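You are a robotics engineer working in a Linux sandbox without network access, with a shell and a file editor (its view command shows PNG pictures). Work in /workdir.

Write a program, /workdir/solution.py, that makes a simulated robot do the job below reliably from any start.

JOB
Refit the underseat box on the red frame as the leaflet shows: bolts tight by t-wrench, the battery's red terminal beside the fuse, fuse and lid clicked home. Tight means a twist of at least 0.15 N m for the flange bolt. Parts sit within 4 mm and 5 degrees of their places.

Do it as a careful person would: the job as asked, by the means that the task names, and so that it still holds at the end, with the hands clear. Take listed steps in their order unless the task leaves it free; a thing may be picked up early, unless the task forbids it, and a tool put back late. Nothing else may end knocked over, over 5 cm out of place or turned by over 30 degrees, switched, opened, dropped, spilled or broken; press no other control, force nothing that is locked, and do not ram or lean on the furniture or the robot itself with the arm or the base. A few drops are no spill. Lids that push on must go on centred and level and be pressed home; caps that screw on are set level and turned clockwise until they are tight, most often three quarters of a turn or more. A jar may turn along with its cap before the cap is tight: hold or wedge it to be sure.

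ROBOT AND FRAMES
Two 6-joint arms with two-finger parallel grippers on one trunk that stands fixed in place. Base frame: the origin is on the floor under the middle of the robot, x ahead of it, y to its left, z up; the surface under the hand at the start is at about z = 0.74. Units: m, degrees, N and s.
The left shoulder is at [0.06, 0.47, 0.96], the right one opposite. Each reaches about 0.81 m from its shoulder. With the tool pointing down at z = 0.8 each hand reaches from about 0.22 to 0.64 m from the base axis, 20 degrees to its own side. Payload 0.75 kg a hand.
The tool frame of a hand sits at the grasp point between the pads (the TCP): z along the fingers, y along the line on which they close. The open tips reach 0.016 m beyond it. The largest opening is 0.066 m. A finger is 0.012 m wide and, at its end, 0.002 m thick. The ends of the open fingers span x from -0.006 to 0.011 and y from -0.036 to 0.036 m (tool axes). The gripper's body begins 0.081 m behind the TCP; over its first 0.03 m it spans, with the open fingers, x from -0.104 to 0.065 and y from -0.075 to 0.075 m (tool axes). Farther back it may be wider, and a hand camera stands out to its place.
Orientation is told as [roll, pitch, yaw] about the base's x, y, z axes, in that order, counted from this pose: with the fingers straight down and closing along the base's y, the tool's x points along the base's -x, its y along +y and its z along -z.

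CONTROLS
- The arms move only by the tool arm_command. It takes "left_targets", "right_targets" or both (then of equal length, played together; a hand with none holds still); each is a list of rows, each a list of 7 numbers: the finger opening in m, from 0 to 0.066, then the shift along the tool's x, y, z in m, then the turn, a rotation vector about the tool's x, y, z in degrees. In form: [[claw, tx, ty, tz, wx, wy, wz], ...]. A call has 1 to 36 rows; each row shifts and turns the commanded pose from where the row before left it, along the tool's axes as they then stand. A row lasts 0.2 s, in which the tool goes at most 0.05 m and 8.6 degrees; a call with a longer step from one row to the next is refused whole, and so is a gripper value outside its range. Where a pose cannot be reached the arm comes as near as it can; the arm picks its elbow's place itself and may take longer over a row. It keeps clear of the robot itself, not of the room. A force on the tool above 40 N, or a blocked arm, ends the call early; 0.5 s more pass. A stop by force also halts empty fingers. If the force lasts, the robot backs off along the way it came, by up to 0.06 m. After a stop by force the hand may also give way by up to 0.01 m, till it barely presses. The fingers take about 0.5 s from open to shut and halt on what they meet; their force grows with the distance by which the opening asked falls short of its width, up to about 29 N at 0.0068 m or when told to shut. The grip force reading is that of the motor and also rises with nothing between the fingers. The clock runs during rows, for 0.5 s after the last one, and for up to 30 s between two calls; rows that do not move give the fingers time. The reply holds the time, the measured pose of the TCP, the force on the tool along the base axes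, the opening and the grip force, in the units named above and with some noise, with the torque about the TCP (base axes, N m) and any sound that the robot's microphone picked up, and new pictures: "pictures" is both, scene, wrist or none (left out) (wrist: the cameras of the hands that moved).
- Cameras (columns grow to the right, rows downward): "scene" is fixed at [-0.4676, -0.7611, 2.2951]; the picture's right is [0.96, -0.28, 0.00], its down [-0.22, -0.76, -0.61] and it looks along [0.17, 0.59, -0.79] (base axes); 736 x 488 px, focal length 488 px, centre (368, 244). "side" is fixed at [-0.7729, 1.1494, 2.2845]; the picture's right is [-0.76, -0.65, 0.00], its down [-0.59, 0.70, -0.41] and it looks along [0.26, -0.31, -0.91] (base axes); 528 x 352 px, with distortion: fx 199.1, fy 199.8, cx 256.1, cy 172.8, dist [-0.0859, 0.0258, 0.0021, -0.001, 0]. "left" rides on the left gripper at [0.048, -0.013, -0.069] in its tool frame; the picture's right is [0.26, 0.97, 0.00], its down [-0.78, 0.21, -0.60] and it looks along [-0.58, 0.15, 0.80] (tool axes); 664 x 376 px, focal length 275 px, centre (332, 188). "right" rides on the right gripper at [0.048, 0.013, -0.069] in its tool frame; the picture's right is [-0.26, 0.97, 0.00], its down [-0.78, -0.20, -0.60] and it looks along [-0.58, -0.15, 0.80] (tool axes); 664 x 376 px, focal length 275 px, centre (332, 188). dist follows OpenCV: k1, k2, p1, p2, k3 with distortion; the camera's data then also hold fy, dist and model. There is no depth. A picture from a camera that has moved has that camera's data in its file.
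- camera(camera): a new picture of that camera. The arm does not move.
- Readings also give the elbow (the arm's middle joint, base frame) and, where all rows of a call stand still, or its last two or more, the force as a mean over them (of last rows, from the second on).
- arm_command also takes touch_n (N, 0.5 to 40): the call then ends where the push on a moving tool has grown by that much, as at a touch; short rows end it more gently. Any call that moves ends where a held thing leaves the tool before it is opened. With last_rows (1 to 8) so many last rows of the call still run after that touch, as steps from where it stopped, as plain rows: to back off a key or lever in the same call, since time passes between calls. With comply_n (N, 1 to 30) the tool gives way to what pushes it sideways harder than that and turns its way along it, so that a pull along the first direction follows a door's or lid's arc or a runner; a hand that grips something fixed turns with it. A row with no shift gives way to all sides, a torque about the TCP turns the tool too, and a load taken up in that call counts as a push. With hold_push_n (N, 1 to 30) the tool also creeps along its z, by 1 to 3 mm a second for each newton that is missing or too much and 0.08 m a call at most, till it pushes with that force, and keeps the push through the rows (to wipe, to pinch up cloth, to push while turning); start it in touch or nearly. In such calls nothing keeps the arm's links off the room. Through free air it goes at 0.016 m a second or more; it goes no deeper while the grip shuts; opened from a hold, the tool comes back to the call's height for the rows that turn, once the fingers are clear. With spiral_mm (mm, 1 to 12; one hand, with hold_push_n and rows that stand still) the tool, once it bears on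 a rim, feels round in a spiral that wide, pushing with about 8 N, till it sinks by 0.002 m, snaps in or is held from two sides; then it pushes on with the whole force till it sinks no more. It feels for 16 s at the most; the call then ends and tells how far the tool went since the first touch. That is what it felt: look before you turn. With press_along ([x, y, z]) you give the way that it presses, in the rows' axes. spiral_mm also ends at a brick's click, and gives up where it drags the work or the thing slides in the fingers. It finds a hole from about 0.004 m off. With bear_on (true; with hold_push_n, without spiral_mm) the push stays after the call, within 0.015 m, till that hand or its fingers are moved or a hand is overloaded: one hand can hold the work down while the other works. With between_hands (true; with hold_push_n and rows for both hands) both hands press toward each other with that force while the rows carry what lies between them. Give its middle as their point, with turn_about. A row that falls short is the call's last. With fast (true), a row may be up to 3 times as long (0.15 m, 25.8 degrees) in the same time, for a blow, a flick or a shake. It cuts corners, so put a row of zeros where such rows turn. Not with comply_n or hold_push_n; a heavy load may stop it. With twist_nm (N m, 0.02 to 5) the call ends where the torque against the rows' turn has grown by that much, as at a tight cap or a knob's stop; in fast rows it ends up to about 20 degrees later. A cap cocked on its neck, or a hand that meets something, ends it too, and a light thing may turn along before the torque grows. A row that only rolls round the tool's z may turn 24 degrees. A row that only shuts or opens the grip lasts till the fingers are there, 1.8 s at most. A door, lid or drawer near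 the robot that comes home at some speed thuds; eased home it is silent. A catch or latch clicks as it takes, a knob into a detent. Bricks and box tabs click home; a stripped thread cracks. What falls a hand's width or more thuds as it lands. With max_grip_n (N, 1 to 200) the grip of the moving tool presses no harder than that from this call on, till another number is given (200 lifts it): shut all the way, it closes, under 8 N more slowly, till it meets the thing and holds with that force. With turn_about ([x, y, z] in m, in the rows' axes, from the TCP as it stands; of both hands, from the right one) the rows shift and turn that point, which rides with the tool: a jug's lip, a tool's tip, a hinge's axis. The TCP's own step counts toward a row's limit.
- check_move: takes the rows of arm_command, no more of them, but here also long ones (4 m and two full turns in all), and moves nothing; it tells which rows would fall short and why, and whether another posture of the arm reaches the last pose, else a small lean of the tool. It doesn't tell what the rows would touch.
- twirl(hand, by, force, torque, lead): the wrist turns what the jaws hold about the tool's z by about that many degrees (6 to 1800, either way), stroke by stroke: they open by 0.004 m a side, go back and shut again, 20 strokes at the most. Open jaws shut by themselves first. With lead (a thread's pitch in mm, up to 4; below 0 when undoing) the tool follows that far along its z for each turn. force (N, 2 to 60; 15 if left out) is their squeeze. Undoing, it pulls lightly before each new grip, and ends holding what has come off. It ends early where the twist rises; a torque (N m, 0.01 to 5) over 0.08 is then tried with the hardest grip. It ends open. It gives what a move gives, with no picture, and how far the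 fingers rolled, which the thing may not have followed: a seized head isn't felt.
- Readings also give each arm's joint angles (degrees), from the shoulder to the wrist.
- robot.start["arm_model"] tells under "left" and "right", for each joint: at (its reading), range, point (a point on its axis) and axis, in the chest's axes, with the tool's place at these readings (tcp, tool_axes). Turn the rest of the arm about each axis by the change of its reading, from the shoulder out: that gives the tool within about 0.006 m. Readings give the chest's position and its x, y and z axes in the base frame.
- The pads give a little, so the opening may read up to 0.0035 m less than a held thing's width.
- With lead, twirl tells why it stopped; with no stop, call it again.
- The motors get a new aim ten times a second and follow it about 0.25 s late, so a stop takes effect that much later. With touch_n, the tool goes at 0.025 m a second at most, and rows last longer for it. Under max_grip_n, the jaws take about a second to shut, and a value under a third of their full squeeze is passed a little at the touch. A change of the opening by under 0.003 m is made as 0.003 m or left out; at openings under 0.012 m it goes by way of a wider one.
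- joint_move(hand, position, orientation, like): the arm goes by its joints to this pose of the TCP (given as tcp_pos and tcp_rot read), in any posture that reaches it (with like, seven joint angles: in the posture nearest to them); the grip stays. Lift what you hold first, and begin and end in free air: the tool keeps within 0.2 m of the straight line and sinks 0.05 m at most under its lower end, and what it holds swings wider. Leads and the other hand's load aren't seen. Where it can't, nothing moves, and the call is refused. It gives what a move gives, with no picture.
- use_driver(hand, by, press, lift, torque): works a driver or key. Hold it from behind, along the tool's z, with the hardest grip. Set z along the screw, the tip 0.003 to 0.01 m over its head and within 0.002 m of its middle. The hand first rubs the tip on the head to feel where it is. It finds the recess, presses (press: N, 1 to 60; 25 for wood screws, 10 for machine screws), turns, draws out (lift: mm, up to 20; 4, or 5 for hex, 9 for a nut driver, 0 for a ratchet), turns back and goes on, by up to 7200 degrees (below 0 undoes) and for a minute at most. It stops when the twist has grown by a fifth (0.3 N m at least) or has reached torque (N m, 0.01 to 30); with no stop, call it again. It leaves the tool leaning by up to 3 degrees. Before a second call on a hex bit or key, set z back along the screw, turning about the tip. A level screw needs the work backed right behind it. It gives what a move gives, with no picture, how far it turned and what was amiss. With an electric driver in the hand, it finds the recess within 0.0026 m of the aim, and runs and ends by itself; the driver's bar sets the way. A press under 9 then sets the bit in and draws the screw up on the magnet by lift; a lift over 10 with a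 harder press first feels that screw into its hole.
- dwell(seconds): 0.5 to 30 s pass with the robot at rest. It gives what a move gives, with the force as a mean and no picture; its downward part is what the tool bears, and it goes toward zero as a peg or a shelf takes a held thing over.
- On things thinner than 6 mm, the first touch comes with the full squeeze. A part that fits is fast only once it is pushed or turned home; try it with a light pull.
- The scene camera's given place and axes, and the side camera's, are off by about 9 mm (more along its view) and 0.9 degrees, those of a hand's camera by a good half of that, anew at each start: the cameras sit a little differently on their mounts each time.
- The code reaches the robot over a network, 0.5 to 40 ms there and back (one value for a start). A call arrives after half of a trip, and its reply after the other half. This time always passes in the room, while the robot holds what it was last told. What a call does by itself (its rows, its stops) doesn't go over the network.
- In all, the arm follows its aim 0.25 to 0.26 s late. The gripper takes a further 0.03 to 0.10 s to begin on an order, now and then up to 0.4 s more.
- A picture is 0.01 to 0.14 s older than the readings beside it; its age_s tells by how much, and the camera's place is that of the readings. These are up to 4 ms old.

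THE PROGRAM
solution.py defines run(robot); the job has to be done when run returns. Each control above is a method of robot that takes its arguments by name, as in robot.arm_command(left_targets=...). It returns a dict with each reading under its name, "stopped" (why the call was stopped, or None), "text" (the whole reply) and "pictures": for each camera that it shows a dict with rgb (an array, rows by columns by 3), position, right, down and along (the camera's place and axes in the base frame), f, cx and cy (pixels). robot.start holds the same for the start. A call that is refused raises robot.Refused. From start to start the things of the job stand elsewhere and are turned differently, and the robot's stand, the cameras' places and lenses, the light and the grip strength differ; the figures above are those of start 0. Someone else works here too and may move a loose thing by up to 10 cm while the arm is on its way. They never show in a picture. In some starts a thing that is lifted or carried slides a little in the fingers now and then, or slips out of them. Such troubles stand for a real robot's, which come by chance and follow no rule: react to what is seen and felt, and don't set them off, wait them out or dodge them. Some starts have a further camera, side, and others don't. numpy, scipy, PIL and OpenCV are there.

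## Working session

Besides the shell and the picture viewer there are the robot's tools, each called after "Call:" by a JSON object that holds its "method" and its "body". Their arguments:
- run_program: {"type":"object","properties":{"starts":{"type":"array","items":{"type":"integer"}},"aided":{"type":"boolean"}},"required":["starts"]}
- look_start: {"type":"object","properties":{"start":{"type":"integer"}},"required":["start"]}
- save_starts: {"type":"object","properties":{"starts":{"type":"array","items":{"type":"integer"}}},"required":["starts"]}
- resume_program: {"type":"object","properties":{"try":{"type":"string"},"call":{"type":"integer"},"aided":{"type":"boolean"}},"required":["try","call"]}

Start 0 reads:
t: 0.0
left_tcp_pos: [0.4447, 0.3825, 1.0514]
left_tcp_rot: [0.2, 0.9, 0.0]
left_wrist_force: [-0.3, 0.1, 0.4]
left_ft_torque: [0.01, -0.02, 0.05]
left_finger_gap: 0.0661
left_finger_force: 0.0
left_joint angles: [12.8, 7.4, 0.0, 82.3, 0.0, 91.2, 12.7]
left_elbow: [0.1551, 0.448, 1.2499]
right_tcp_pos: [0.2883, 0.0085, 1.0016]
right_tcp_rot: [-0.9, 0.5, 0.2]
right_wrist_force: [0.3, 0.2, 0.4]
right_ft_torque: [0.03, -0.05, 0.02]
right_finger_gap: 0.0661
right_finger_force: 0.1
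right_joint angles: [64.5, 39.8, 0.0, 40.8, 0.1, 100.4, 64.2]
right_elbow: [0.162, -0.255, 1.1521]
chest position: [-0.0, -0.0001, 0.9599]
chest axes: [[1.0, 0.0, 0.0], [0.0, 1.0, 0.0], [0.0, 0.0, 1.0]]
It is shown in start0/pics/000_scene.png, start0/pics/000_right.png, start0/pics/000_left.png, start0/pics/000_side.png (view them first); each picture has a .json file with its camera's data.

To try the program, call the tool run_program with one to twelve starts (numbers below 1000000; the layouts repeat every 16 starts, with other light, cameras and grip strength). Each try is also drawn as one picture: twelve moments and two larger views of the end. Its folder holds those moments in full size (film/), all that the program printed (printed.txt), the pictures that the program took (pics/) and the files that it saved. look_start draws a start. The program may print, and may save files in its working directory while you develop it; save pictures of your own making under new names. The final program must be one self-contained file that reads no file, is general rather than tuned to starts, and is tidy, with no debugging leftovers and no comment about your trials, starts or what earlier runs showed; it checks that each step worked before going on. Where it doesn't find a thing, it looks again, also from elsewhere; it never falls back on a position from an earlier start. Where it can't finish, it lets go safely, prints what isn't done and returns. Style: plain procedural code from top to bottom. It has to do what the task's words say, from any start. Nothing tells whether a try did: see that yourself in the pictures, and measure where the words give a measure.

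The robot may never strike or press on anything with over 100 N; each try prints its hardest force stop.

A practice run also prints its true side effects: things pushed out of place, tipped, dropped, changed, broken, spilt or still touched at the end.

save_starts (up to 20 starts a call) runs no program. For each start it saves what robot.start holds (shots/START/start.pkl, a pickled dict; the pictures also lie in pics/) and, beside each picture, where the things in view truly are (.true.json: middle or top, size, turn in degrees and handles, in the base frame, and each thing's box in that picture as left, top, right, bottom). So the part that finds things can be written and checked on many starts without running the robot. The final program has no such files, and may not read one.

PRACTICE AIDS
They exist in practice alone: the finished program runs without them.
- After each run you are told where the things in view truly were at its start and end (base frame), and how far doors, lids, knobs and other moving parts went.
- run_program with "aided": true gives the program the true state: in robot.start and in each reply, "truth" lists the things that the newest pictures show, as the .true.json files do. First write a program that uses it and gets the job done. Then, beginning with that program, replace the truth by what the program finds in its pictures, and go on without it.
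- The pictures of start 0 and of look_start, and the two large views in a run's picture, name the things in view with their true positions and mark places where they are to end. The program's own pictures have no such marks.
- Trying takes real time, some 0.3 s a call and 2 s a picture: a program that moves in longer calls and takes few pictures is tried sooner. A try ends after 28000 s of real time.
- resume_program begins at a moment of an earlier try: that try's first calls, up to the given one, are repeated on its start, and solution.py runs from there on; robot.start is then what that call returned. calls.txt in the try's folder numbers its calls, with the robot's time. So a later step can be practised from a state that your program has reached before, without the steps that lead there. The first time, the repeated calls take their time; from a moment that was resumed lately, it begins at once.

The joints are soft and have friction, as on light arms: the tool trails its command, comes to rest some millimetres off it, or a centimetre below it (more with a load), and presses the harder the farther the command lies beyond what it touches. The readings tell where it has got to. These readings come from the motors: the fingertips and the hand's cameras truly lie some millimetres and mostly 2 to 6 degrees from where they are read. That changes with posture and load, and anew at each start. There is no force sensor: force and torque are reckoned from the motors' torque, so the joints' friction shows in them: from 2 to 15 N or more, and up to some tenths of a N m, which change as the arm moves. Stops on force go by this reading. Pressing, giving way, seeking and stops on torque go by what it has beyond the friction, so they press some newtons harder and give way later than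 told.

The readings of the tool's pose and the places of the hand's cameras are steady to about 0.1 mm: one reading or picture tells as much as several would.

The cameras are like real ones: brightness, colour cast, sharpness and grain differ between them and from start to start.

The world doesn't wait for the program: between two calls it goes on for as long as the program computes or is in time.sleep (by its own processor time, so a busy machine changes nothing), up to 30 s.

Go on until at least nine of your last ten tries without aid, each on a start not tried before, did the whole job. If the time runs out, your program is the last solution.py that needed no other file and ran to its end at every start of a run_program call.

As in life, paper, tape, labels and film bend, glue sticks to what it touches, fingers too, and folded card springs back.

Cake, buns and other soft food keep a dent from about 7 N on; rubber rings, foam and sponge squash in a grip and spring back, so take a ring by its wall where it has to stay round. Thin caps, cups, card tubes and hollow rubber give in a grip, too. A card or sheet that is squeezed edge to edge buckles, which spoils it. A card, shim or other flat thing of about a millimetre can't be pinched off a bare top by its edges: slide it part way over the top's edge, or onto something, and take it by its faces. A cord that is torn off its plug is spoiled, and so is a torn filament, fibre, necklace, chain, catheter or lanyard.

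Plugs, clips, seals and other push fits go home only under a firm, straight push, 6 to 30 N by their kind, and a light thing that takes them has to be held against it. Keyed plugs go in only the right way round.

```bash
cd /workdir; ls -laR . | head -60; nproc; free -g; python3 -V; pip list 2>/dev/null | head -60
```

```text
.:
total 16
drwxr-xr-x  4 agent agent 4096 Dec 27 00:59 .
drwxr-xr-x 22 root  root  4096 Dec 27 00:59 ..
drwxr-xr-x  2 agent agent 4096 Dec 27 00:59 pics
drwxr-xr-x  3 agent agent 4096 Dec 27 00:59 start0

./pics:
total 8
drwxr-xr-x 2 agent agent 4096 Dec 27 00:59 .
drwxr-xr-x 4 agent agent 4096 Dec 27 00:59 ..

./start0:
total 12
drwxr-xr-x 3 agent agent 4096 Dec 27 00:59 .
drwxr-xr-x 4 agent agent 4096 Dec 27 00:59 ..
drwxr-xr-x 2 agent agent 4096 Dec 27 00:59 pics

./start0/pics:
total 1580
drwxr-xr-x 2 agent agent   4096 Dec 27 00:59 .
drwxr-xr-x 3 agent agent   4096 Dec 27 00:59 ..
-rw-r--r-- 1 agent agent    197 Jan  1  1970 000_left.json
-rw-r--r-- 1 agent agent 391328 Jan  1  1970 000_left.png
-rw-r--r-- 1 agent agent    197 Jan  1  1970 000_right.json
-rw-r--r-- 1 agent agent 357414 Jan  1  1970 000_right.png
-rw-r--r-- 1 agent agent    199 Jan  1  1970 000_scene.json
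-rw-r--r-- 1 agent agent 554050 Jan  1  1970 000_scene.png
-rw-r--r-- 1 agent agent    276 Jan  1  1970 000_side.json
-rw-r--r-- 1 agent agent 279489 Jan  1  1970 000_side.png
2
               total        used        free      shared  buff/cache   available
Mem:               3           0           3           0           0           3
Swap:              0           0           0
Python 3.13.15
```

View /workdir/start0/pics/000_scene.png

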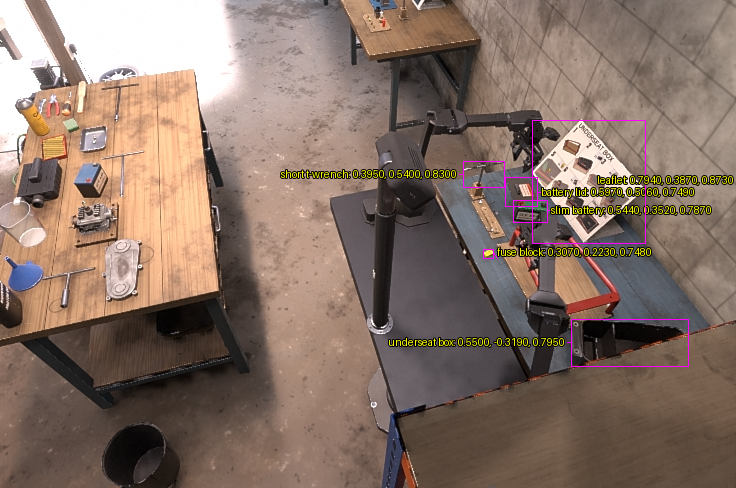

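View /workdir/start0/pics/000_right.png

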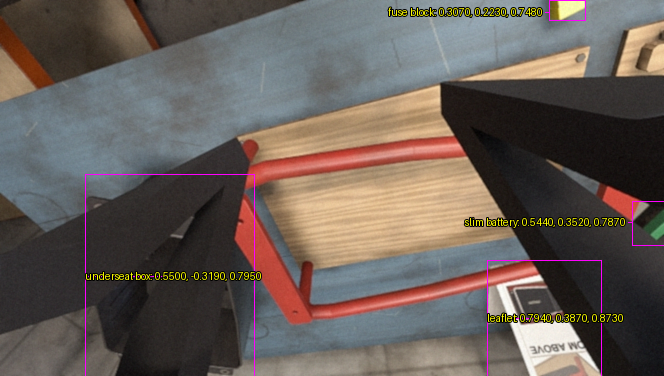

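View /workdir/start0/pics/000_left.png

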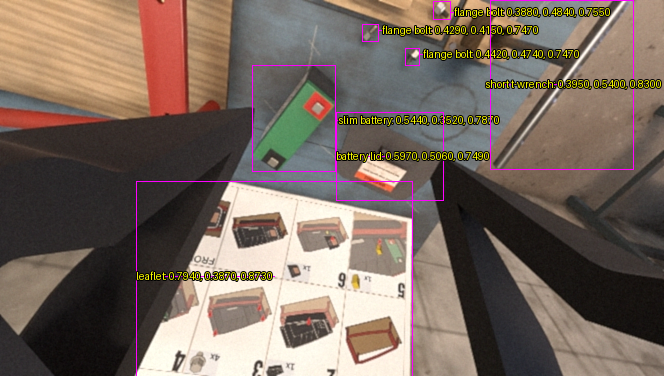

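View /workdir/start0/pics/000_side.png

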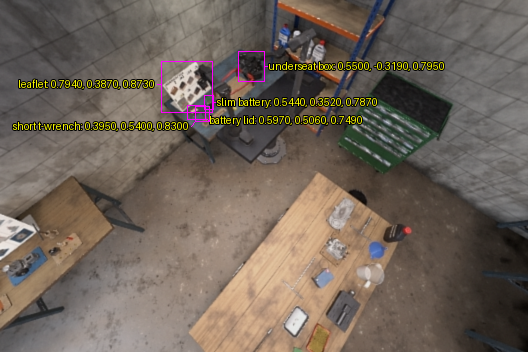

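Call:
{"method": "save_starts", "body": {"starts": [0,1,2,3,4,5,6,7,8,9,10,11,12,13,14,15]}}

```text
shots/0: start.pkl, pics/000_scene.true.json, pics/000_right.true.json, pics/000_left.true.json, pics/000_side.true.json
shots/1: start.pkl, pics/000_scene.true.json, pics/000_right.true.json, pics/000_left.true.json, pics/000_side.true.json
shots/2: start.pkl, pics/000_scene.true.json, pics/000_right.true.json, pics/000_left.true.json, pics/000_side.true.json
shots/3: start.pkl, pics/000_scene.true.json, pics/000_right.true.json, pics/000_left.true.json, pics/000_side.true.json
shots/4: start.pkl, pics/000_scene.true.json, pics/000_right.true.json, pics/000_left.true.json, pics/000_side.true.json
shots/5: start.pkl, pics/000_scene.true.json, pics/000_right.true.json, pics/000_left.true.json, pics/000_side.true.json
shots/6: start.pkl, pics/000_scene.true.json, pics/000_right.true.json, pics/000_left.true.json, pics/000_side.true.json
shots/7: start.pkl, pics/000_scene.true.json, pics/000_right.true.json, pics/000_left.true.json, pics/000_side.true.json
shots/8: start.pkl, pics/000_scene.true.json, pics/000_right.true.json, pics/000_left.true.json, pics/000_side.true.json
shots/9: start.pkl, pics/000_scene.true.json, pics/000_right.true.json, pics/000_left.true.json, pics/000_side.true.json
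shots/10: start.pkl, pics/000_scene.true.json, pics/000_right.true.json, pics/000_left.true.json, pics/000_side.true.json
shots/11: start.pkl, pics/000_scene.true.json, pics/000_right.true.json, pics/000_left.true.json, pics/000_side.true.json
shots/12: start.pkl, pics/000_scene.true.json, pics/000_right.true.json, pics/000_left.true.json, pics/000_side.true.json
shots/13: start.pkl, pics/000_scene.true.json, pics/000_right.true.json, pics/000_left.true.json, pics/000_side.true.json
shots/14: start.pkl, pics/000_scene.true.json, pics/000_right.true.json, pics/000_left.true.json, pics/000_side.true.json
shots/15: start.pkl, pics/000_scene.true.json, pics/000_right.true.json, pics/000_left.true.json, pics/000_side.true.json
```

```bash
cd /workdir; cat start0/pics/*.json; python3 -c "
import numpy, scipy, cv2, PIL; print(numpy.__version__, scipy.__version__, cv2.__version__, PIL.__version__)"; python3 -c "import matplotlib" ; python3 -c "import sklearn"; python3 -c "import torch"; which gcc g++
```

```text
{"position": [0.3979, 0.3696, 1.1219], "right": [-0.2548, 0.967, 0.0064], "down": [0.7846, 0.2029, 0.5859], "along": [0.5653, 0.1544, -0.8103], "f": 275.4, "cx": 332.0, "cy": 188.0, "age_s": 0.023}{"position": [0.2405, 0.0215, 1.071], "right": [0.2529, 0.9673, -0.0173], "down": [0.7808, -0.1935, 0.594], "along": [0.5713, -0.1638, -0.8043], "f": 275.4, "cx": 332.0, "cy": 188.0, "age_s": 0.04}{"position": [-0.4676, -0.7611, 2.2951], "right": [0.9593, -0.2824, 0.0], "down": [-0.2235, -0.759, -0.6115], "along": [0.1727, 0.5866, -0.7912], "f": 488.4, "cx": 368.0, "cy": 244.0, "age_s": 0.016}{"position": [-0.7729, 1.1494, 2.2845], "right": [-0.763, -0.6463, 0.0], "down": [-0.5902, 0.6968, -0.4076], "along": [0.2635, -0.311, -0.9131], "f": 199.1, "cx": 256.1, "cy": 172.8, "fy":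 199.8, "dist": [-0.0859, 0.0258, 0.0021, -0.001, 0], "model": "radial", "age_s": 0.023}2.3.5 1.16.1 4.12.0 12.3.0Traceback (most recent call last):
  File "<string>", line 1, in <module>
    import matplotlib
ModuleNotFoundError: No module named 'matplotlib'
Traceback (most recent call last):
  File "<string>", line 1, in <module>
    import sklearn
ModuleNotFoundError: No module named 'sklearn'
Traceback (most recent call last):
  File "<string>", line 1, in <module>
    import torch
ModuleNotFoundError: No module named 'torch'
which: no gcc in (/usr/local/sbin:/usr/local/bin:/usr/sbin:/usr/bin:/sbin:/bin)
which: no g++ in (/usr/local/sbin:/usr/local/bin:/usr/sbin:/usr/bin:/sbin:/bin)
```

```bash
cd /workdir; ls shots/0 shots/0/pics; for f in shots/0/pics/*.true.json; do echo $f; cat $f; echo; done; python3 -c "
import pickle
d=pickle.load(open('shots/0/start.pkl','rb'))
for k,v in d.items():
    if k=='pictures':
        for c,p in v.items(): print(c,{a:(b if a!='rgb' else b.shape) for a,b in p.items()})
    else: print(k,repr(v))
"
```

```text
shots/0:
pics
start.pkl

shots/0/pics:
000_left.json
000_left.png
000_left.true.json
000_right.json
000_right.png
000_right.true.json
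000_scene.json
000_scene.png
000_scene.true.json
000_side.json
000_side.png
000_side.true.json
shots/0/pics/000_left.true.json
{"time_s": 0.0, "things": [{"name": "underseat box", "centre": [0.55, -0.319, 0.795], "size": [0.393, 0.23, 0.11], "yaw": -29.0, "tilt": 0, "foot_top_z": [0.74, 0.85]}, {"name": "slim battery", "centre": [0.544, 0.352, 0.787], "size": [0.039, 0.113, 0.094], "yaw": -114.0, "tilt": 0, "foot_top_z": [0.74, 0.834], "box": [252, 65, 335, 171]}, {"name": "flange bolt", "centre": [0.442, 0.474, 0.747], "size": [0.014, 0.014, 0.019], "yaw": -140.0, "tilt": 106, "foot_top_z": [0.735, 0.759], "box": [405, 48, 419, 65]}, {"name": "flange bolt", "centre": [0.388, 0.484, 0.755], "size": [0.014, 0.014, 0.019], "yaw": -108.0, "tilt": 100, "foot_top_z": [0.747, 0.764], "box": [433, 1, 450, 19]}, {"name": "flange bolt", "centre": [0.429, 0.415, 0.747], "size": [0.014, 0.014, 0.019], "yaw": 37.0, "tilt": 106, "foot_top_z": [0.735, 0.759], "box": [362, 24, 378, 41]}, {"name": "fuse block", "centre": [0.307, 0.223, 0.748], "size": [0.016, 0.022, 0.034], "yaw": -166.0, "tilt": 87, "foot_top_z": [0.739, 0.757]}, {"name": "battery lid", "centre": [0.597, 0.506, 0.749], "size": [0.106, 0.174, 0.019], "yaw": 169.0, "tilt": 0, "foot_top_z": [0.74, 0.759], "box": [336, 112, 443, 200]}, {"name": "short t-wrench", "centre": [0.395, 0.54, 0.83], "size": [0.18, 0.017, 0.165], "yaw": 0.0, "tilt": 0, "foot_top_z": [0.748, 0.913], "box": [490, 0, 633, 169]}, {"name": "leaflet", "centre": [0.794, 0.387, 0.873], "size": [0.42, 0.193, 0.265], "yaw": -88.0, "tilt": 0, "foot_top_z": [0.74, 1.005], "box": [136, 181, 412, 376]}]}
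shots/0/pics/000_right.true.json
{"time_s": 0.0, "things": [{"name": "underseat box", "centre": [0.55, -0.319, 0.795], "size": [0.393, 0.23, 0.11], "yaw": -29.0, "tilt": 0, "foot_top_z": [0.74, 0.85], "box": [85, 174, 254, 376]}, {"name": "slim battery", "centre": [0.544, 0.352, 0.787], "size": [0.039, 0.113, 0.094], "yaw": -114.0, "tilt": 0, "foot_top_z": [0.74, 0.834], "box": [632, 201, 664, 245]}, {"name": "flange bolt", "centre": [0.442, 0.474, 0.747], "size": [0.014, 0.014, 0.019], "yaw": -140.0, "tilt": 106, "foot_top_z": [0.735, 0.759]}, {"name": "flange bolt", "centre": [0.388, 0.484, 0.755], "size": [0.014, 0.014, 0.019], "yaw": -108.0, "tilt": 100, "foot_top_z": [0.747, 0.764]}, {"name": "flange bolt", "centre": [0.429, 0.415, 0.747], "size": [0.014, 0.014, 0.019], "yaw": 37.0, "tilt": 106, "foot_top_z": [0.735, 0.759]}, {"name": "fuse block", "centre": [0.307, 0.223, 0.748], "size": [0.016, 0.022, 0.034], "yaw": -166.0, "tilt": 87, "foot_top_z": [0.739, 0.757], "box": [549, 0, 585, 20]}, {"name": "battery lid", "centre": [0.597, 0.506, 0.749], "size": [0.106, 0.174, 0.019], "yaw": 169.0, "tilt": 0, "foot_top_z": [0.74, 0.759]}, {"name": "short t-wrench", "centre": [0.395, 0.54, 0.83], "size": [0.18, 0.017, 0.165], "yaw": 0.0, "tilt": 0, "foot_top_z": [0.748, 0.913]}, {"name": "leaflet", "centre": [0.794, 0.387, 0.873], "size": [0.42, 0.193, 0.265], "yaw": -88.0, "tilt": 0, "foot_top_z": [0.74, 1.005], "box": [487, 260, 601, 376]}]}
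shots/0/pics/000_scene.true.json
{"time_s": 0.0, "things": [{"name": "underseat box", "centre": [0.55, -0.319, 0.795], "size": [0.393, 0.23, 0.11], "yaw": -29.0, "tilt": 0, "foot_top_z": [0.74, 0.85], "box": [571, 319, 688, 366]}, {"name": "slim battery", "centre": [0.544, 0.352, 0.787], "size": [0.039, 0.113, 0.094], "yaw": -114.0, "tilt": 0, "foot_top_z": [0.74, 0.834], "box": [513, 200, 547, 222]}, {"name": "flange bolt", "centre": [0.442, 0.474, 0.747], "size": [0.014, 0.014, 0.019], "yaw": -140.0, "tilt": 106, "foot_top_z": [0.735, 0.759]}, {"name": "flange bolt", "centre": [0.388, 0.484, 0.755], "size": [0.014, 0.014, 0.019], "yaw": -108.0, "tilt": 100, "foot_top_z": [0.747, 0.764]}, {"name": "flange bolt", "centre": [0.429, 0.415, 0.747], "size": [0.014, 0.014, 0.019], "yaw": 37.0, "tilt": 106, "foot_top_z": [0.735, 0.759]}, {"name": "fuse block", "centre": [0.307, 0.223, 0.748], "size": [0.016, 0.022, 0.034], "yaw": -166.0, "tilt": 87, "foot_top_z": [0.739, 0.757], "box": [483, 249, 493, 258]}, {"name": "battery lid", "centre": [0.597, 0.506, 0.749], "size": [0.106, 0.174, 0.019], "yaw": 169.0, "tilt": 0, "foot_top_z": [0.74, 0.759], "box": [505, 177, 537, 206]}, {"name": "short t-wrench", "centre": [0.395, 0.54, 0.83], "size": [0.18, 0.017, 0.165], "yaw": 0.0, "tilt": 0, "foot_top_z": [0.748, 0.913], "box": [463, 161, 504, 187]}, {"name": "leaflet", "centre": [0.794, 0.387, 0.873], "size": [0.42, 0.193, 0.265], "yaw": -88.0, "tilt": 0, "foot_top_z": [0.74, 1.005], "box": [532, 120, 645, 243]}]}
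shots/0/pics/000_side.true.json
{"time_s": 0.0, "things": [{"name": "underseat box", "centre": [0.55, -0.319, 0.795], "size": [0.393, 0.23, 0.11], "yaw": -29.0, "tilt": 0, "foot_top_z": [0.74, 0.85], "box": [238, 51, 264, 81]}, {"name": "slim battery", "centre": [0.544, 0.352, 0.787], "size": [0.039, 0.113, 0.094], "yaw": -114.0, "tilt": 0, "foot_top_z": [0.74, 0.834], "box": [204, 95, 213, 109]}, {"name": "flange bolt", "centre": [0.442, 0.474, 0.747], "size": [0.014, 0.014, 0.019], "yaw": -140.0, "tilt": 106, "foot_top_z": [0.735, 0.759]}, {"name": "flange bolt", "centre": [0.388, 0.484, 0.755], "size": [0.014, 0.014, 0.019], "yaw": -108.0, "tilt": 100, "foot_top_z": [0.747, 0.764]}, {"name": "flange bolt", "centre": [0.429, 0.415, 0.747], "size": [0.014, 0.014, 0.019], "yaw": 37.0, "tilt": 106, "foot_top_z": [0.735, 0.759]}, {"name": "fuse block", "centre": [0.307, 0.223, 0.748], "size": [0.016, 0.022, 0.034], "yaw": -166.0, "tilt": 87, "foot_top_z": [0.739, 0.757]}, {"name": "battery lid", "centre": [0.597, 0.506, 0.749], "size": [0.106, 0.174, 0.019], "yaw": 169.0, "tilt": 0, "foot_top_z": [0.74, 0.759], "box": [187, 105, 205, 119]}, {"name": "short t-wrench", "centre": [0.395, 0.54, 0.83], "size": [0.18, 0.017, 0.165], "yaw": 0.0, "tilt": 0, "foot_top_z": [0.748, 0.913], "box": [195, 106, 209, 121]}, {"name": "leaflet", "centre": [0.794, 0.387, 0.873], "size": [0.42, 0.193, 0.265], "yaw": -88.0, "tilt": 0, "foot_top_z": [0.74, 1.005], "box": [161, 61, 212, 112]}]}
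stopped None
text 't: 0.0\nleft_tcp_pos: [0.4447, 0.3825, 1.0514]\nleft_tcp_rot: [0.2, 0.9, 0.0]\nleft_wrist_force: [-0.3, 0.1, 0.4]\nleft_ft_torque: [0.01, -0.02, 0.05]\nleft_finger_gap: 0.0661\nleft_finger_force: 0.0\nleft_joint angles: [12.8, 7.4, 0.0, 82.3, 0.0, 91.2, 12.7]\nleft_elbow: [0.1551, 0.448, 1.2499]\nright_tcp_pos: [0.2883, 0.0085, 1.0016]\nright_tcp_rot: [-0.9, 0.5, 0.2]\nright_wrist_force: [0.3, 0.2, 0.4]\nright_ft_torque: [0.03, -0.05, 0.02]\nright_finger_gap: 0.0661\nright_finger_force: 0.1\nright_joint angles: [64.5, 39.8, 0.0, 40.8, 0.1, 100.4, 64.2]\nright_elbow: [0.162, -0.255, 1.1521]\nchest position: [-0.0, -0.0001, 0.9599]\nchest axes: [[1.0, 0.0, 0.0], [0.0, 1.0, 0.0], [0.0, 0.0, 1.0]]'
t 0.0
left_tcp_pos [0.4447, 0.3825, 1.0514]
left_tcp_rot [0.2, 0.9, 0.0]
left_wrist_force [-0.3, 0.1, 0.4]
left_ft_torque [0.01, -0.02, 0.05]
left_finger_gap 0.0661
left_finger_force 0.0
left_joint angles [12.8, 7.4, 0.0, 82.3, 0.0, 91.2, 12.7]
left_elbow [0.1551, 0.448, 1.2499]
right_tcp_pos [0.2883, 0.0085, 1.0016]
right_tcp_rot [-0.9, 0.5, 0.2]
right_wrist_force [0.3, 0.2, 0.4]
right_ft_torque [0.03, -0.05, 0.02]
right_finger_gap 0.0661
right_finger_force 0.1
right_joint angles [64.5, 39.8, 0.0, 40.8, 0.1, 100.4, 64.2]
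right_elbow [0.162, -0.255, 1.1521]
chest position [-0.0, -0.0001, 0.9599]
chest axes [[1.0, 0.0, 0.0], [0.0, 1.0, 0.0], [0.0, 0.0, 1.0]]
scene {'position': array([-0.4676, -0.7611,  2.2951]), 'right': array([ 0.9593, -0.2824,  0.    ]), 'down': array([-0.2235, -0.759 , -0.6115]), 'along': array([ 0.1727,  0.5866, -0.7912]), 'f': 488.4, 'cx': 368.0, 'cy': 244.0, 'age_s': 0.016, 'rgb': (488, 736, 3)}
right {'position': array([0.2405, 0.0215, 1.071 ]), 'right': array([ 0.2529,  0.9673, -0.0173]), 'down': array([ 0.7808, -0.1935,  0.594 ]), 'along': array([ 0.5713, -0.1638, -0.8043]), 'f': 275.4, 'cx': 332.0, 'cy': 188.0, 'age_s': 0.04, 'rgb': (376, 664, 3)}
left {'position': array([0.3979, 0.3696, 1.1219]), 'right': array([-0.2548,  0.967 ,  0.0064]), 'down': array([0.7846, 0.2029, 0.5859]), 'along': array([ 0.5653,  0.1544, -0.8103]), 'f': 275.4, 'cx': 332.0, 'cy': 188.0, 'age_s': 0.023, 'rgb': (376, 664, 3)}
side {'position': array([-0.7729,  1.1494,  2.2845]), 'right': array([-0.763 , -0.6463,  0.    ]), 'down': array([-0.5902,  0.6968, -0.4076]), 'along': array([ 0.2635, -0.311 , -0.9131]), 'f': 199.1, 'cx': 256.1, 'cy': 172.8, 'fy': 199.8, 'dist': array([-0.0859,  0.0258,  0.0021, -0.001 ,  0.    ]), 'model': 'radial', 'age_s': 0.023, 'rgb': (352, 528, 3)}
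arm_model {'left': {'at': [12.8, 7.41, 0.0, 82.31, 0.03, 91.2, 12.74], 'range': [[-175.0, 175.0], [-104.0, 70.0], [0.0, 0.0], [2.0, 178.0], [-175.0, 175.0], [-105.0, 126.0], [-175.0, 175.0]], 'point': [[0.06, 0.47, -0.048], [0.06, 0.47, 0.0], [0.06, 0.47, 0.0], [0.1553, 0.4483, 0.2898], [0.3504, 0.404, 0.2908], [0.4479, 0.3819, 0.2913], [0.4462, 0.3822, 0.1866]], 'axis': [[0.0, 0.0, -1.0], [0.2215, 0.9752, 0.0], [0.0, 0.0, 0.0], [0.2215, 0.9752, 0.0], [-0.9751, 0.2215, -0.0049], [0.2215, 0.9752, -0.0006], [0.0158, -0.003, 0.9999]], 'slides': [False, False, False, False, False, False, False], 'tcp': [0.4448, 0.3825, 0.0916], 'tool_axes': [[-0.9999, 0.0001, 0.015], [0.0002, 1.0, 0.003], [-0.015, 0.003, -0.9999]]}, 'right': {'at': [64.5, 39.78, 0.0, 40.82, 0.06, 100.43, 64.21], 'range': [[-175.0, 175.0], [-104.0, 70.0], [0.0, 0.0], [2.0, 178.0], [-175.0, 175.0], [-105.0, 126.0], [-175.0, 175.0]], 'point': [[0.06, -0.47, -0.048], [0.06, -0.47, 0.0], [0.06, -0.47, 0.0], [0.1624, -0.2555, 0.1925], [0.2473, -0.0774, 0.2251], [0.2898, 0.0117, 0.2415], [0.2889, 0.01, 0.1368]], 'axis': [[0.0, 0.0, 1.0], [-0.9025, 0.4306, 0.0], [0.0, 0.0, 0.0], [-0.9025, 0.4306, 0.0], [0.4248, 0.8904, 0.1634], [-0.9026, 0.4304, 0.001], [-0.0086, -0.0158, -0.9998]], 'slides': [False, False, False, False, False, False, False], 'tcp': [0.2882, 0.0085, 0.0418], 'tool_axes': [[-1.0, -0.0042, 0.0079], [-0.0044, 0.9999, -0.0158], [-0.0078, -0.0158, -0.9998]]}}
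```

```bash
cd /workdir; python3 - <<'E'
import json,pickle,glob
import numpy as np
for s in range(16):
    d=pickle.load(open(f'shots/{s}/start.pkl','rb'))
    th={}
    L=[]
    for f in sorted(glob.glob(f'shots/{s}/pics/*.true.json')):
        for t in json.load(open(f))['things']:
            k=(t['name'],tuple(t['centre']))
            if k not in th: th[k]=t
    print('=== start',s,list(d['pictures']),d['left_tcp_pos'],d['left_tcp_rot'],d['right_tcp_pos'],d['right_tcp_rot'],d['chest position'])
    for k,t in sorted(th.items()):
        print('   ',t['name'],t['centre'],t['size'],t['yaw'],t['tilt'],t['foot_top_z'], {a:b for a,b in t.items() if a not in('name','centre','size','yaw','tilt','foot_top_z','box')})
E
```

```text
=== start 0 ['scene', 'right', 'left', 'side'] [0.4447, 0.3825, 1.0514] [0.2, 0.9, 0.0] [0.2883, 0.0085, 1.0016] [-0.9, 0.5, 0.2] [-0.0, -0.0001, 0.9599]
    battery lid [0.597, 0.506, 0.749] [0.106, 0.174, 0.019] 169.0 0 [0.74, 0.759] {}
    flange bolt [0.388, 0.484, 0.755] [0.014, 0.014, 0.019] -108.0 100 [0.747, 0.764] {}
    flange bolt [0.429, 0.415, 0.747] [0.014, 0.014, 0.019] 37.0 106 [0.735, 0.759] {}
    flange bolt [0.442, 0.474, 0.747] [0.014, 0.014, 0.019] -140.0 106 [0.735, 0.759] {}
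    fuse block [0.307, 0.223, 0.748] [0.016, 0.022, 0.034] -166.0 87 [0.739, 0.757] {}
    leaflet [0.794, 0.387, 0.873] [0.42, 0.193, 0.265] -88.0 0 [0.74, 1.005] {}
    short t-wrench [0.395, 0.54, 0.83] [0.18, 0.017, 0.165] 0.0 0 [0.748, 0.913] {}
    slim battery [0.544, 0.352, 0.787] [0.039, 0.113, 0.094] -114.0 0 [0.74, 0.834] {}
    underseat box [0.55, -0.319, 0.795] [0.393, 0.23, 0.11] -29.0 0 [0.74, 0.85] {}
=== start 1 ['scene', 'right', 'left', 'side'] [0.3054, 0.1789, 1.1048] [0.7, 0.6, -0.1] [0.3365, -0.1033, 1.0291] [-0.5, 0.5, 0.2] [0.0, 0.0, 0.9601]
    battery lid [0.589, 0.307, 0.749] [0.106, 0.174, 0.019] -94.0 0 [0.74, 0.759] {}
    flange bolt [0.341, 0.216, 0.747] [0.014, 0.014, 0.019] 139.0 106 [0.735, 0.759] {}
    flange bolt [0.354, 0.322, 0.747] [0.014, 0.014, 0.019] 143.0 106 [0.735, 0.759] {}
    flange bolt [0.375, 0.156, 0.747] [0.014, 0.014, 0.019] 147.0 106 [0.735, 0.759] {}
    flange bolt [0.394, 0.195, 0.749] [0.014, 0.014, 0.019] -175.0 180 [0.74, 0.758] {}
    fuse block [0.472, 0.202, 0.753] [0.016, 0.022, 0.034] 7.0 96 [0.74, 0.767] {}
    short t-wrench [0.445, 0.39, 0.83] [0.18, 0.017, 0.165] 0.0 0 [0.748, 0.913] {}
    slim battery [0.625, 0.154, 0.787] [0.039, 0.113, 0.094] 74.0 0 [0.74, 0.834] {}
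    underseat box [0.561, -0.474, 0.795] [0.393, 0.23, 0.11] -5.0 0 [0.74, 0.85] {}
=== start 2 ['scene', 'right', 'left', 'side'] [0.2625, 0.1216, 1.0824] [0.7, 0.4, -0.2] [0.3645, -0.2029, 1.0266] [-0.6, 0.7, 0.2] [-0.0, 0.0, 0.9598]
    battery lid [0.574, 0.292, 0.749] [0.106, 0.174, 0.019] -92.0 0 [0.74, 0.759] {}
    flange bolt [0.359, 0.253, 0.747] [0.014, 0.014, 0.019] 128.0 106 [0.735, 0.759] {}
    flange bolt [0.387, 0.081, 0.747] [0.014, 0.014, 0.019] -46.0 106 [0.735, 0.759] {}
    flange bolt [0.389, 0.214, 0.746] [0.014, 0.014, 0.019] -146.0 65 [0.735, 0.757] {}
    flange bolt [0.475, 0.179, 0.747] [0.014, 0.014, 0.019] -126.0 106 [0.735, 0.759] {}
    fuse block [0.352, 0.134, 0.748] [0.016, 0.022, 0.034] -7.0 87 [0.739, 0.757] {}
    short t-wrench [0.445, 0.39, 0.83] [0.18, 0.017, 0.165] 0.0 0 [0.748, 0.913] {}
    slim battery [0.647, 0.164, 0.787] [0.039, 0.113, 0.094] -49.0 0 [0.74, 0.834] {}
    underseat box [0.626, -0.512, 0.795] [0.393, 0.23, 0.11] 30.0 0 [0.74, 0.85] {}
=== start 3 ['scene', 'right', 'left', 'side'] [0.3836, 0.4062, 1.06] [0.2, 0.8, 0.0] [0.2886, -0.0089, 1.0424] [-0.9, 0.4, 0.2] [-0.0001, 0.0001, 0.96]
    battery lid [0.575, 0.446, 0.749] [0.106, 0.174, 0.019] -97.0 0 [0.74, 0.759] {}
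    flange bolt [0.454, 0.346, 0.747] [0.014, 0.014, 0.019] -49.0 106 [0.735, 0.759] {}
    fuse block [0.497, 0.318, 0.748] [0.016, 0.022, 0.034] 175.0 87 [0.739, 0.757] {}
    short t-wrench [0.395, 0.54, 0.83] [0.18, 0.017, 0.165] 0.0 0 [0.748, 0.913] {}
    slim battery [0.627, 0.317, 0.787] [0.039, 0.113, 0.094] -84.0 0 [0.74, 0.834] {}
    underseat box [0.541, -0.334, 0.795] [0.393, 0.23, 0.11] 166.0 0 [0.74, 0.85] {}
=== start 4 ['scene', 'right', 'left', 'side'] [0.3321, 0.1205, 1.0035] [0.7, 0.5, -0.2] [0.2752, -0.0872, 1.061] [-0.7, 0.3, 0.3] [0.0002, 0.0001, 0.9599]
    battery lid [0.633, 0.342, 0.749] [0.106, 0.174, 0.019] -94.0 0 [0.74, 0.759] {}
    flange bolt [0.384, 0.184, 0.747] [0.014, 0.014, 0.019] 22.0 106 [0.735, 0.759] {}
    flange bolt [0.409, 0.264, 0.755] [0.014, 0.014, 0.019] 166.0 107 [0.746, 0.765] {}
    flange bolt [0.483, 0.251, 0.747] [0.014, 0.014, 0.019] -37.0 100 [0.739, 0.756] {}
    fuse block [0.352, -0.098, 0.748] [0.016, 0.022, 0.034] -123.0 87 [0.739, 0.757] {}
    short t-wrench [0.445, 0.44, 0.83] [0.18, 0.017, 0.165] 0.0 0 [0.748, 0.913] {}
    slim battery [0.663, 0.227, 0.787] [0.039, 0.113, 0.094] -80.0 0 [0.74, 0.834] {}
    underseat box [0.699, -0.452, 0.795] [0.393, 0.23, 0.11] -178.0 0 [0.74, 0.85] {}
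=== start 5 ['scene', 'right', 'left', 'side'] [0.3664, 0.2003, 1.004] [0.5, 0.6, -0.1] [0.3487, -0.0512, 1.0024] [-0.7, 0.5, 0.2] [-0.0, -0.0, 0.96]
    battery lid [0.651, 0.385, 0.749] [0.106, 0.174, 0.019] -93.0 0 [0.74, 0.759] {}
    flange bolt [0.401, 0.307, 0.747] [0.014, 0.014, 0.019] 124.0 106 [0.735, 0.759] {}
    flange bolt [0.452, 0.215, 0.747] [0.014, 0.014, 0.019] -144.0 106 [0.735, 0.759] {}
    flange bolt [0.482, 0.405, 0.755] [0.014, 0.014, 0.019] 114.0 100 [0.745, 0.765] {}
    flange bolt [0.531, 0.334, 0.747] [0.014, 0.014, 0.019] -146.0 106 [0.735, 0.759] {}
    fuse block [0.381, 0.125, 0.748] [0.016, 0.022, 0.034] 139.0 87 [0.739, 0.757] {}
    short t-wrench [0.495, 0.49, 0.83] [0.18, 0.017, 0.165] 0.0 0 [0.748, 0.913] {}
    slim battery [0.719, 0.259, 0.787] [0.039, 0.113, 0.094] -122.0 0 [0.74, 0.834] {}
    underseat box [0.514, -0.381, 0.795] [0.393, 0.23, 0.11] -94.0 0 [0.74, 0.85] {}
=== start 6 ['scene', 'right', 'left', 'side'] [0.3247, 0.2635, 1.0814] [0.6, 0.6, -0.3] [0.2851, -0.0427, 1.0794] [-0.7, 0.4, 0.4] [-0.0002, -0.0, 0.9597]
    battery lid [0.625, 0.407, 0.749] [0.106, 0.174, 0.019] 93.0 0 [0.74, 0.759] {}
    flange bolt [0.388, 0.273, 0.749] [0.014, 0.014, 0.019] 158.0 180 [0.74, 0.758] {}
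    flange bolt [0.433, 0.433, 0.755] [0.014, 0.014, 0.019] -62.0 100 [0.747, 0.764] {}
    flange bolt [0.482, 0.327, 0.747] [0.014, 0.014, 0.019] 84.0 106 [0.735, 0.759] {}
    flange bolt [0.487, 0.235, 0.747] [0.014, 0.014, 0.019] -132.0 106 [0.735, 0.759] {}
    fuse block [0.501, 0.393, 0.748] [0.016, 0.022, 0.034] -92.0 87 [0.739, 0.757] {}
    short t-wrench [0.445, 0.49, 0.83] [0.18, 0.017, 0.165] 0.0 0 [0.748, 0.913] {}
    slim battery [0.635, 0.254, 0.787] [0.039, 0.113, 0.094] -92.0 0 [0.74, 0.834] {}
    underseat box [0.494, -0.441, 0.795] [0.393, 0.23, 0.11] 26.0 0 [0.74, 0.85] {}
=== start 7 ['scene', 'right', 'left', 'side'] [0.3512, 0.2271, 1.084] [0.6, 0.7, -0.1] [0.345, -0.0723, 1.0026] [-0.7, 0.6, 0.2] [0.0, 0.0002, 0.9601]
    battery lid [0.617, 0.357, 0.749] [0.106, 0.174, 0.019] -1.0 0 [0.74, 0.759] {}
    flange bolt [0.322, 0.339, 0.747] [0.014, 0.014, 0.019] 51.0 106 [0.735, 0.759] {}
    flange bolt [0.369, 0.386, 0.755] [0.014, 0.014, 0.019] 167.0 106 [0.743, 0.767] {}
    flange bolt [0.431, 0.241, 0.747] [0.014, 0.014, 0.019] 139.0 106 [0.735, 0.759] {}
    flange bolt [0.523, 0.297, 0.747] [0.014, 0.014, 0.019] 129.0 106 [0.735, 0.759] {}
    fuse block [0.424, 0.314, 0.753] [0.016, 0.022, 0.034] 0.0 106 [0.74, 0.765] {}
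    short t-wrench [0.395, 0.44, 0.83] [0.18, 0.017, 0.165] 0.0 0 [0.748, 0.913] {}
    slim battery [0.605, 0.231, 0.787] [0.039, 0.113, 0.094] -91.0 0 [0.74, 0.834] {}
    underseat box [0.606, -0.415, 0.795] [0.393, 0.23, 0.11] -7.0 0 [0.74, 0.85] {}
=== start 8 ['scene', 'right', 'left', 'side'] [0.404, 0.397, 1.0705] [0.1, 0.8, 0.0] [0.2867, -0.0282, 1.058] [-0.9, 0.4, 0.3] [0.0, 0.0001, 0.96]
    battery lid [0.546, 0.447, 0.749] [0.106, 0.174, 0.019] 146.0 0 [0.74, 0.759] {}
    flange bolt [0.414, 0.345, 0.747] [0.014, 0.014, 0.019] 56.0 106 [0.735, 0.759] {}
    fuse block [0.419, 0.27, 0.748] [0.016, 0.022, 0.034] 106.0 87 [0.739, 0.757] {}
    short t-wrench [0.345, 0.49, 0.83] [0.18, 0.017, 0.165] 0.0 0 [0.748, 0.913] {}
    slim battery [0.521, 0.267, 0.787] [0.039, 0.113, 0.094] -153.0 0 [0.74, 0.834] {}
    underseat box [0.5, -0.385, 0.795] [0.393, 0.23, 0.11] -77.0 0 [0.74, 0.85] {}
=== start 9 ['scene', 'right', 'left', 'side'] [0.3287, 0.2586, 1.1247] [0.5, 0.6, -0.1] [0.347, -0.0617, 1.0023] [-0.9, 0.6, 0.2] [-0.0002, -0.0001, 0.96]
    battery lid [0.445, 0.286, 0.749] [0.106, 0.174, 0.019] -90.0 0 [0.74, 0.759] {}
    flange bolt [0.309, 0.125, 0.747] [0.014, 0.014, 0.019] -130.0 106 [0.735, 0.759] {}
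    flange bolt [0.321, 0.325, 0.75] [0.014, 0.014, 0.019] 29.0 175 [0.74, 0.76] {}
    flange bolt [0.331, 0.22, 0.746] [0.014, 0.014, 0.019] -38.0 65 [0.733, 0.759] {}
    flange bolt [0.418, 0.211, 0.747] [0.014, 0.014, 0.019] 86.0 106 [0.735, 0.759] {}
    fuse block [0.465, 0.394, 0.748] [0.016, 0.022, 0.034] 80.0 87 [0.739, 0.757] {}
    leaflet [0.713, 0.119, 0.873] [0.42, 0.193, 0.265] -90.0 0 [0.74, 1.005] {}
    short t-wrench [0.295, 0.39, 0.83] [0.18, 0.017, 0.165] 0.0 0 [0.748, 0.913] {}
    slim battery [0.536, 0.149, 0.787] [0.039, 0.113, 0.094] -97.0 0 [0.74, 0.834] {}
    underseat box [0.579, -0.433, 0.795] [0.393, 0.23, 0.11] -178.0 0 [0.74, 0.85] {}
=== start 10 ['scene', 'right', 'left', 'side'] [0.3069, 0.176, 1.0584] [0.6, 0.4, -0.1] [0.3387, -0.0962, 1.0031] [-0.7, 0.6, 0.3] [0.0001, -0.0002, 0.9601]
    battery lid [0.56, 0.34, 0.749] [0.106, 0.174, 0.019] 72.0 0 [0.74, 0.759] {}
    flange bolt [0.298, 0.242, 0.749] [0.014, 0.014, 0.019] 158.0 177 [0.74, 0.759] {}
    flange bolt [0.363, 0.265, 0.755] [0.014, 0.014, 0.019] -104.0 100 [0.747, 0.764] {}
    flange bolt [0.399, 0.213, 0.747] [0.014, 0.014, 0.019] 168.0 101 [0.737, 0.757] {}
    flange bolt [0.412, 0.188, 0.747] [0.014, 0.014, 0.019] 164.0 100 [0.739, 0.756] {}
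    fuse block [0.405, 0.282, 0.748] [0.016, 0.022, 0.034] -127.0 87 [0.739, 0.757] {}
    short t-wrench [0.345, 0.39, 0.83] [0.18, 0.017, 0.165] 0.0 0 [0.748, 0.913] {}
    slim battery [0.514, 0.165, 0.787] [0.039, 0.113, 0.094] -18.0 0 [0.74, 0.834] {}
    underseat box [0.521, -0.479, 0.795] [0.393, 0.23, 0.11] -136.0 0 [0.74, 0.85] {}
=== start 11 ['scene', 'right', 'left', 'side'] [0.3611, 0.2093, 1.0588] [0.5, 0.7, -0.1] [0.35, -0.0374, 1.0017] [-0.8, 0.7, 0.3] [-0.0001, -0.0, 0.9601]
    battery lid [0.583, 0.337, 0.749] [0.106, 0.174, 0.019] -90.0 0 [0.74, 0.759] {}
    flange bolt [0.36, 0.284, 0.755] [0.014, 0.014, 0.019] -17.0 100 [0.747, 0.764] {}
    flange bolt [0.427, 0.347, 0.746] [0.014, 0.014, 0.019] -48.0 65 [0.733, 0.759] {}
    flange bolt [0.46, 0.188, 0.747] [0.014, 0.014, 0.019] 104.0 106 [0.735, 0.759] {}
    flange bolt [0.461, 0.221, 0.747] [0.014, 0.014, 0.019] -127.0 106 [0.735, 0.759] {}
    fuse block [0.307, 0.36, 0.748] [0.016, 0.022, 0.034] -142.0 87 [0.739, 0.757] {}
    short t-wrench [0.395, 0.44, 0.83] [0.18, 0.017, 0.165] 0.0 0 [0.748, 0.913] {}
    slim battery [0.635, 0.206, 0.787] [0.039, 0.113, 0.094] 61.0 0 [0.74, 0.834] {}
    underseat box [0.428, -0.434, 0.795] [0.393, 0.23, 0.11] 88.0 0 [0.74, 0.85] {}
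=== start 12 ['scene', 'right', 'left', 'side'] [0.3353, 0.3121, 1.0826] [0.4, 0.6, -0.1] [0.3509, -0.0294, 1.0016] [-0.9, 0.6, 0.3] [0.0001, -0.0002, 0.9601]
    battery lid [0.586, 0.446, 0.749] [0.106, 0.174, 0.019] -92.0 0 [0.74, 0.759] {}
    flange bolt [0.356, 0.312, 0.747] [0.014, 0.014, 0.019] -118.0 106 [0.735, 0.759] {}
    flange bolt [0.363, 0.358, 0.747] [0.014, 0.014, 0.019] 162.0 106 [0.735, 0.759] {}
    flange bolt [0.394, 0.39, 0.747] [0.014, 0.014, 0.019] -129.0 99 [0.736, 0.758] {}
    flange bolt [0.457, 0.403, 0.755] [0.014, 0.014, 0.019] 93.0 100 [0.747, 0.764] {}
    fuse block [0.693, 0.316, 0.748] [0.016, 0.022, 0.034] -48.0 87 [0.739, 0.757] {}
    short t-wrench [0.445, 0.54, 0.83] [0.18, 0.017, 0.165] 0.0 0 [0.748, 0.913] {}
    slim battery [0.55, 0.326, 0.787] [0.039, 0.113, 0.094] -111.0 0 [0.74, 0.834] {}
    underseat box [0.598, -0.349, 0.795] [0.393, 0.23, 0.11] 161.0 0 [0.74, 0.85] {}
=== start 13 ['scene', 'right', 'left', 'side'] [0.3592, 0.2733, 1.062] [0.4, 0.7, -0.2] [0.3506, -0.0357, 1.002] [-0.8, 0.6, 0.2] [0.0001, 0.0, 0.96]
    battery lid [0.597, 0.517, 0.749] [0.106, 0.174, 0.019] 160.0 0 [0.74, 0.759] {}
    flange bolt [0.397, 0.283, 0.747] [0.014, 0.014, 0.019] -118.0 106 [0.735, 0.759] {}
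    flange bolt [0.403, 0.461, 0.755] [0.014, 0.014, 0.019] 101.0 100 [0.747, 0.764] {}
    flange bolt [0.423, 0.368, 0.749] [0.014, 0.014, 0.019] -1.0 180 [0.74, 0.758] {}
    flange bolt [0.493, 0.35, 0.747] [0.014, 0.014, 0.019] -136.0 106 [0.735, 0.759] {}
    fuse block [0.518, 0.188, 0.758] [0.016, 0.022, 0.034] 119.0 87 [0.749, 0.767] {}
    short t-wrench [0.395, 0.54, 0.83] [0.18, 0.017, 0.165] 0.0 0 [0.748, 0.913] {}
    slim battery [0.606, 0.329, 0.787] [0.039, 0.113, 0.094] -71.0 0 [0.74, 0.834] {}
    underseat box [0.468, -0.344, 0.795] [0.393, 0.23, 0.11] -19.0 0 [0.74, 0.85] {}
=== start 14 ['scene', 'right', 'left', 'side'] [0.3233, 0.1422, 1.0629] [0.6, 0.5, -0.2] [0.3786, -0.175, 1.0038] [-0.5, 0.6, 0.2] [0.0001, 0.0001, 0.96]
    battery lid [0.61, 0.293, 0.749] [0.106, 0.174, 0.019] 139.0 0 [0.74, 0.759] {}
    flange bolt [0.389, 0.081, 0.747] [0.014, 0.014, 0.019] 78.0 100 [0.737, 0.757] {}
    flange bolt [0.432, 0.277, 0.747] [0.014, 0.014, 0.019] 115.0 100 [0.739, 0.756] {}
    flange bolt [0.438, 0.132, 0.746] [0.014, 0.014, 0.019] 65.0 65 [0.733, 0.759] {}
    flange bolt [0.517, 0.166, 0.747] [0.014, 0.014, 0.019] 52.0 106 [0.735, 0.759] {}
    fuse block [0.318, 0.099, 0.748] [0.016, 0.022, 0.034] 106.0 87 [0.739, 0.757] {}
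    short t-wrench [0.395, 0.34, 0.83] [0.18, 0.017, 0.165] 0.0 0 [0.748, 0.913] {}
    slim battery [0.639, 0.103, 0.787] [0.039, 0.113, 0.094] 13.0 0 [0.74, 0.834] {}
    underseat box [0.531, -0.471, 0.795] [0.393, 0.23, 0.11] -7.0 0 [0.74, 0.85] {}
=== start 15 ['scene', 'right', 'left', 'side'] [0.3178, 0.1536, 1.038] [0.6, 0.6, -0.1] [0.2792, -0.07, 1.0546] [-0.8, 0.4, 0.2] [0.0001, -0.0001, 0.9601]
    battery lid [0.605, 0.358, 0.749] [0.106, 0.174, 0.019] -81.0 0 [0.74, 0.759] {}
    flange bolt [0.327, 0.301, 0.747] [0.014, 0.014, 0.019] 118.0 106 [0.735, 0.759] {}
    flange bolt [0.442, 0.234, 0.747] [0.014, 0.014, 0.019] 55.0 106 [0.735, 0.759] {}
    flange bolt [0.456, 0.285, 0.746] [0.014, 0.014, 0.019] -167.0 64 [0.736, 0.757] {}
    flange bolt [0.489, 0.187, 0.747] [0.014, 0.014, 0.019] 36.0 106 [0.735, 0.759] {}
    fuse block [0.285, 0.104, 0.748] [0.016, 0.022, 0.034] 148.0 87 [0.739, 0.757] {}
    short t-wrench [0.395, 0.44, 0.83] [0.18, 0.017, 0.165] 0.0 0 [0.748, 0.913] {}
    slim battery [0.595, 0.213, 0.787] [0.039, 0.113, 0.094] 94.0 0 [0.74, 0.834] {}
    underseat box [0.527, -0.423, 0.795] [0.393, 0.23, 0.11] 178.0 0 [0.74, 0.85] {}
```

Call:
{"method": "look_start", "body": {"start": 1}}

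```text
t: 0.0
left_tcp_pos: [0.3054, 0.1789, 1.1048]
left_tcp_rot: [0.7, 0.6, -0.1]
left_wrist_force: [0.0, -0.5, 0.1]
left_ft_torque: [0.0, 0.0, -0.01]
left_finger_gap: 0.0661
left_finger_force: 0.1
left_joint angles: [49.9, 5.6, 0.0, 74.5, 0.0, 100.9, 49.8]
left_elbow: [0.1171, 0.4019, 1.2531]
right_tcp_pos: [0.3365, -0.1033, 1.0291]
right_tcp_rot: [-0.5, 0.5, 0.2]
right_wrist_force: [0.3, 0.3, -0.9]
right_ft_torque: [-0.03, -0.02, 0.01]
right_finger_gap: 0.0661
right_finger_force: 0.0
right_joint angles: [52.9, 20.8, 0.0, 67.4, 0.1, 92.6, 52.7]
right_elbow: [0.158, -0.3409, 1.2191]
chest position: [0.0, 0.0, 0.9601]
chest axes: [[1.0, 0.0, 0.0], [0.0, 1.0, 0.0], [0.0, 0.0, 1.0]]
pictures: runs/002_start1/pics/000_scene.png, runs/002_start1/pics/000_right.png, runs/002_start1/pics/000_left.png, runs/002_start1/pics/000_side.png
```

View /workdir/runs/002_start1/pics/000_scene.png

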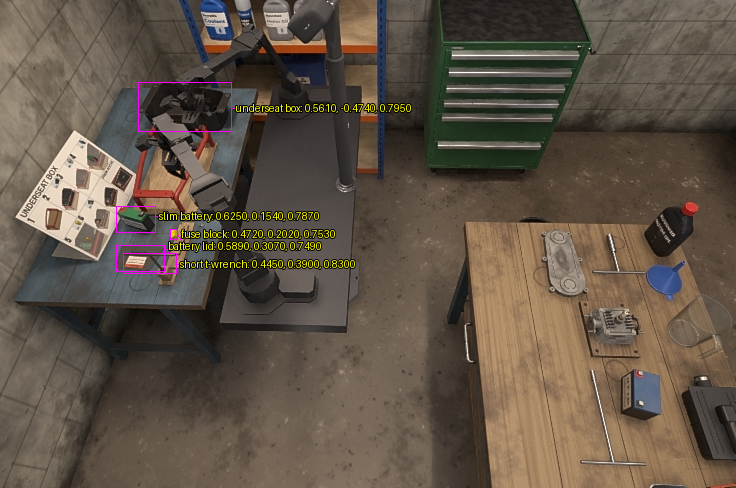

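```bash
cd /workdir; mkdir -p tmp; python3 - <<'E'
from PIL import Image
for c in ['scene','left','right','side']:
    ims=[Image.open(f'shots/{s}/pics/000_{c}.png') for s in range(16)]
    print(c,[i.size for i in ims])
    w=max(i.size[0] for i in ims);h=max(i.size[1] for i in ims)
    for k in range(0,16,6):
        M=Image.new('RGB',(w*2,h*3))
        for j,i in enumerate(ims[k:k+6]): M.paste(i,((j%2)*w,(j//2)*h))
        M.save(f'tmp/m_{c}_{k}.png')
E
```

```text
scene [(736, 488), (736, 488), (736, 488), (736, 488), (736, 488), (736, 488), (736, 488), (736, 488), (736, 488), (736, 488), (736, 488), (736, 488), (736, 488), (736, 488), (736, 488), (736, 488)]
left [(664, 376), (664, 376), (664, 376), (664, 376), (664, 376), (664, 376), (664, 376), (664, 376), (664, 376), (664, 376), (664, 376), (664, 376), (664, 376), (664, 376), (664, 376), (664, 376)]
right [(664, 376), (664, 376), (664, 376), (664, 376), (664, 376), (664, 376), (664, 376), (664, 376), (664, 376), (664, 376), (664, 376), (664, 376), (664, 376), (664, 376), (664, 376), (664, 376)]
side [(528, 352), (528, 352), (528, 352), (528, 352), (528, 352), (528, 352), (528, 352), (528, 352), (528, 352), (528, 352), (528, 352), (528, 352), (528, 352), (528, 352), (528, 352), (528, 352)]
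```

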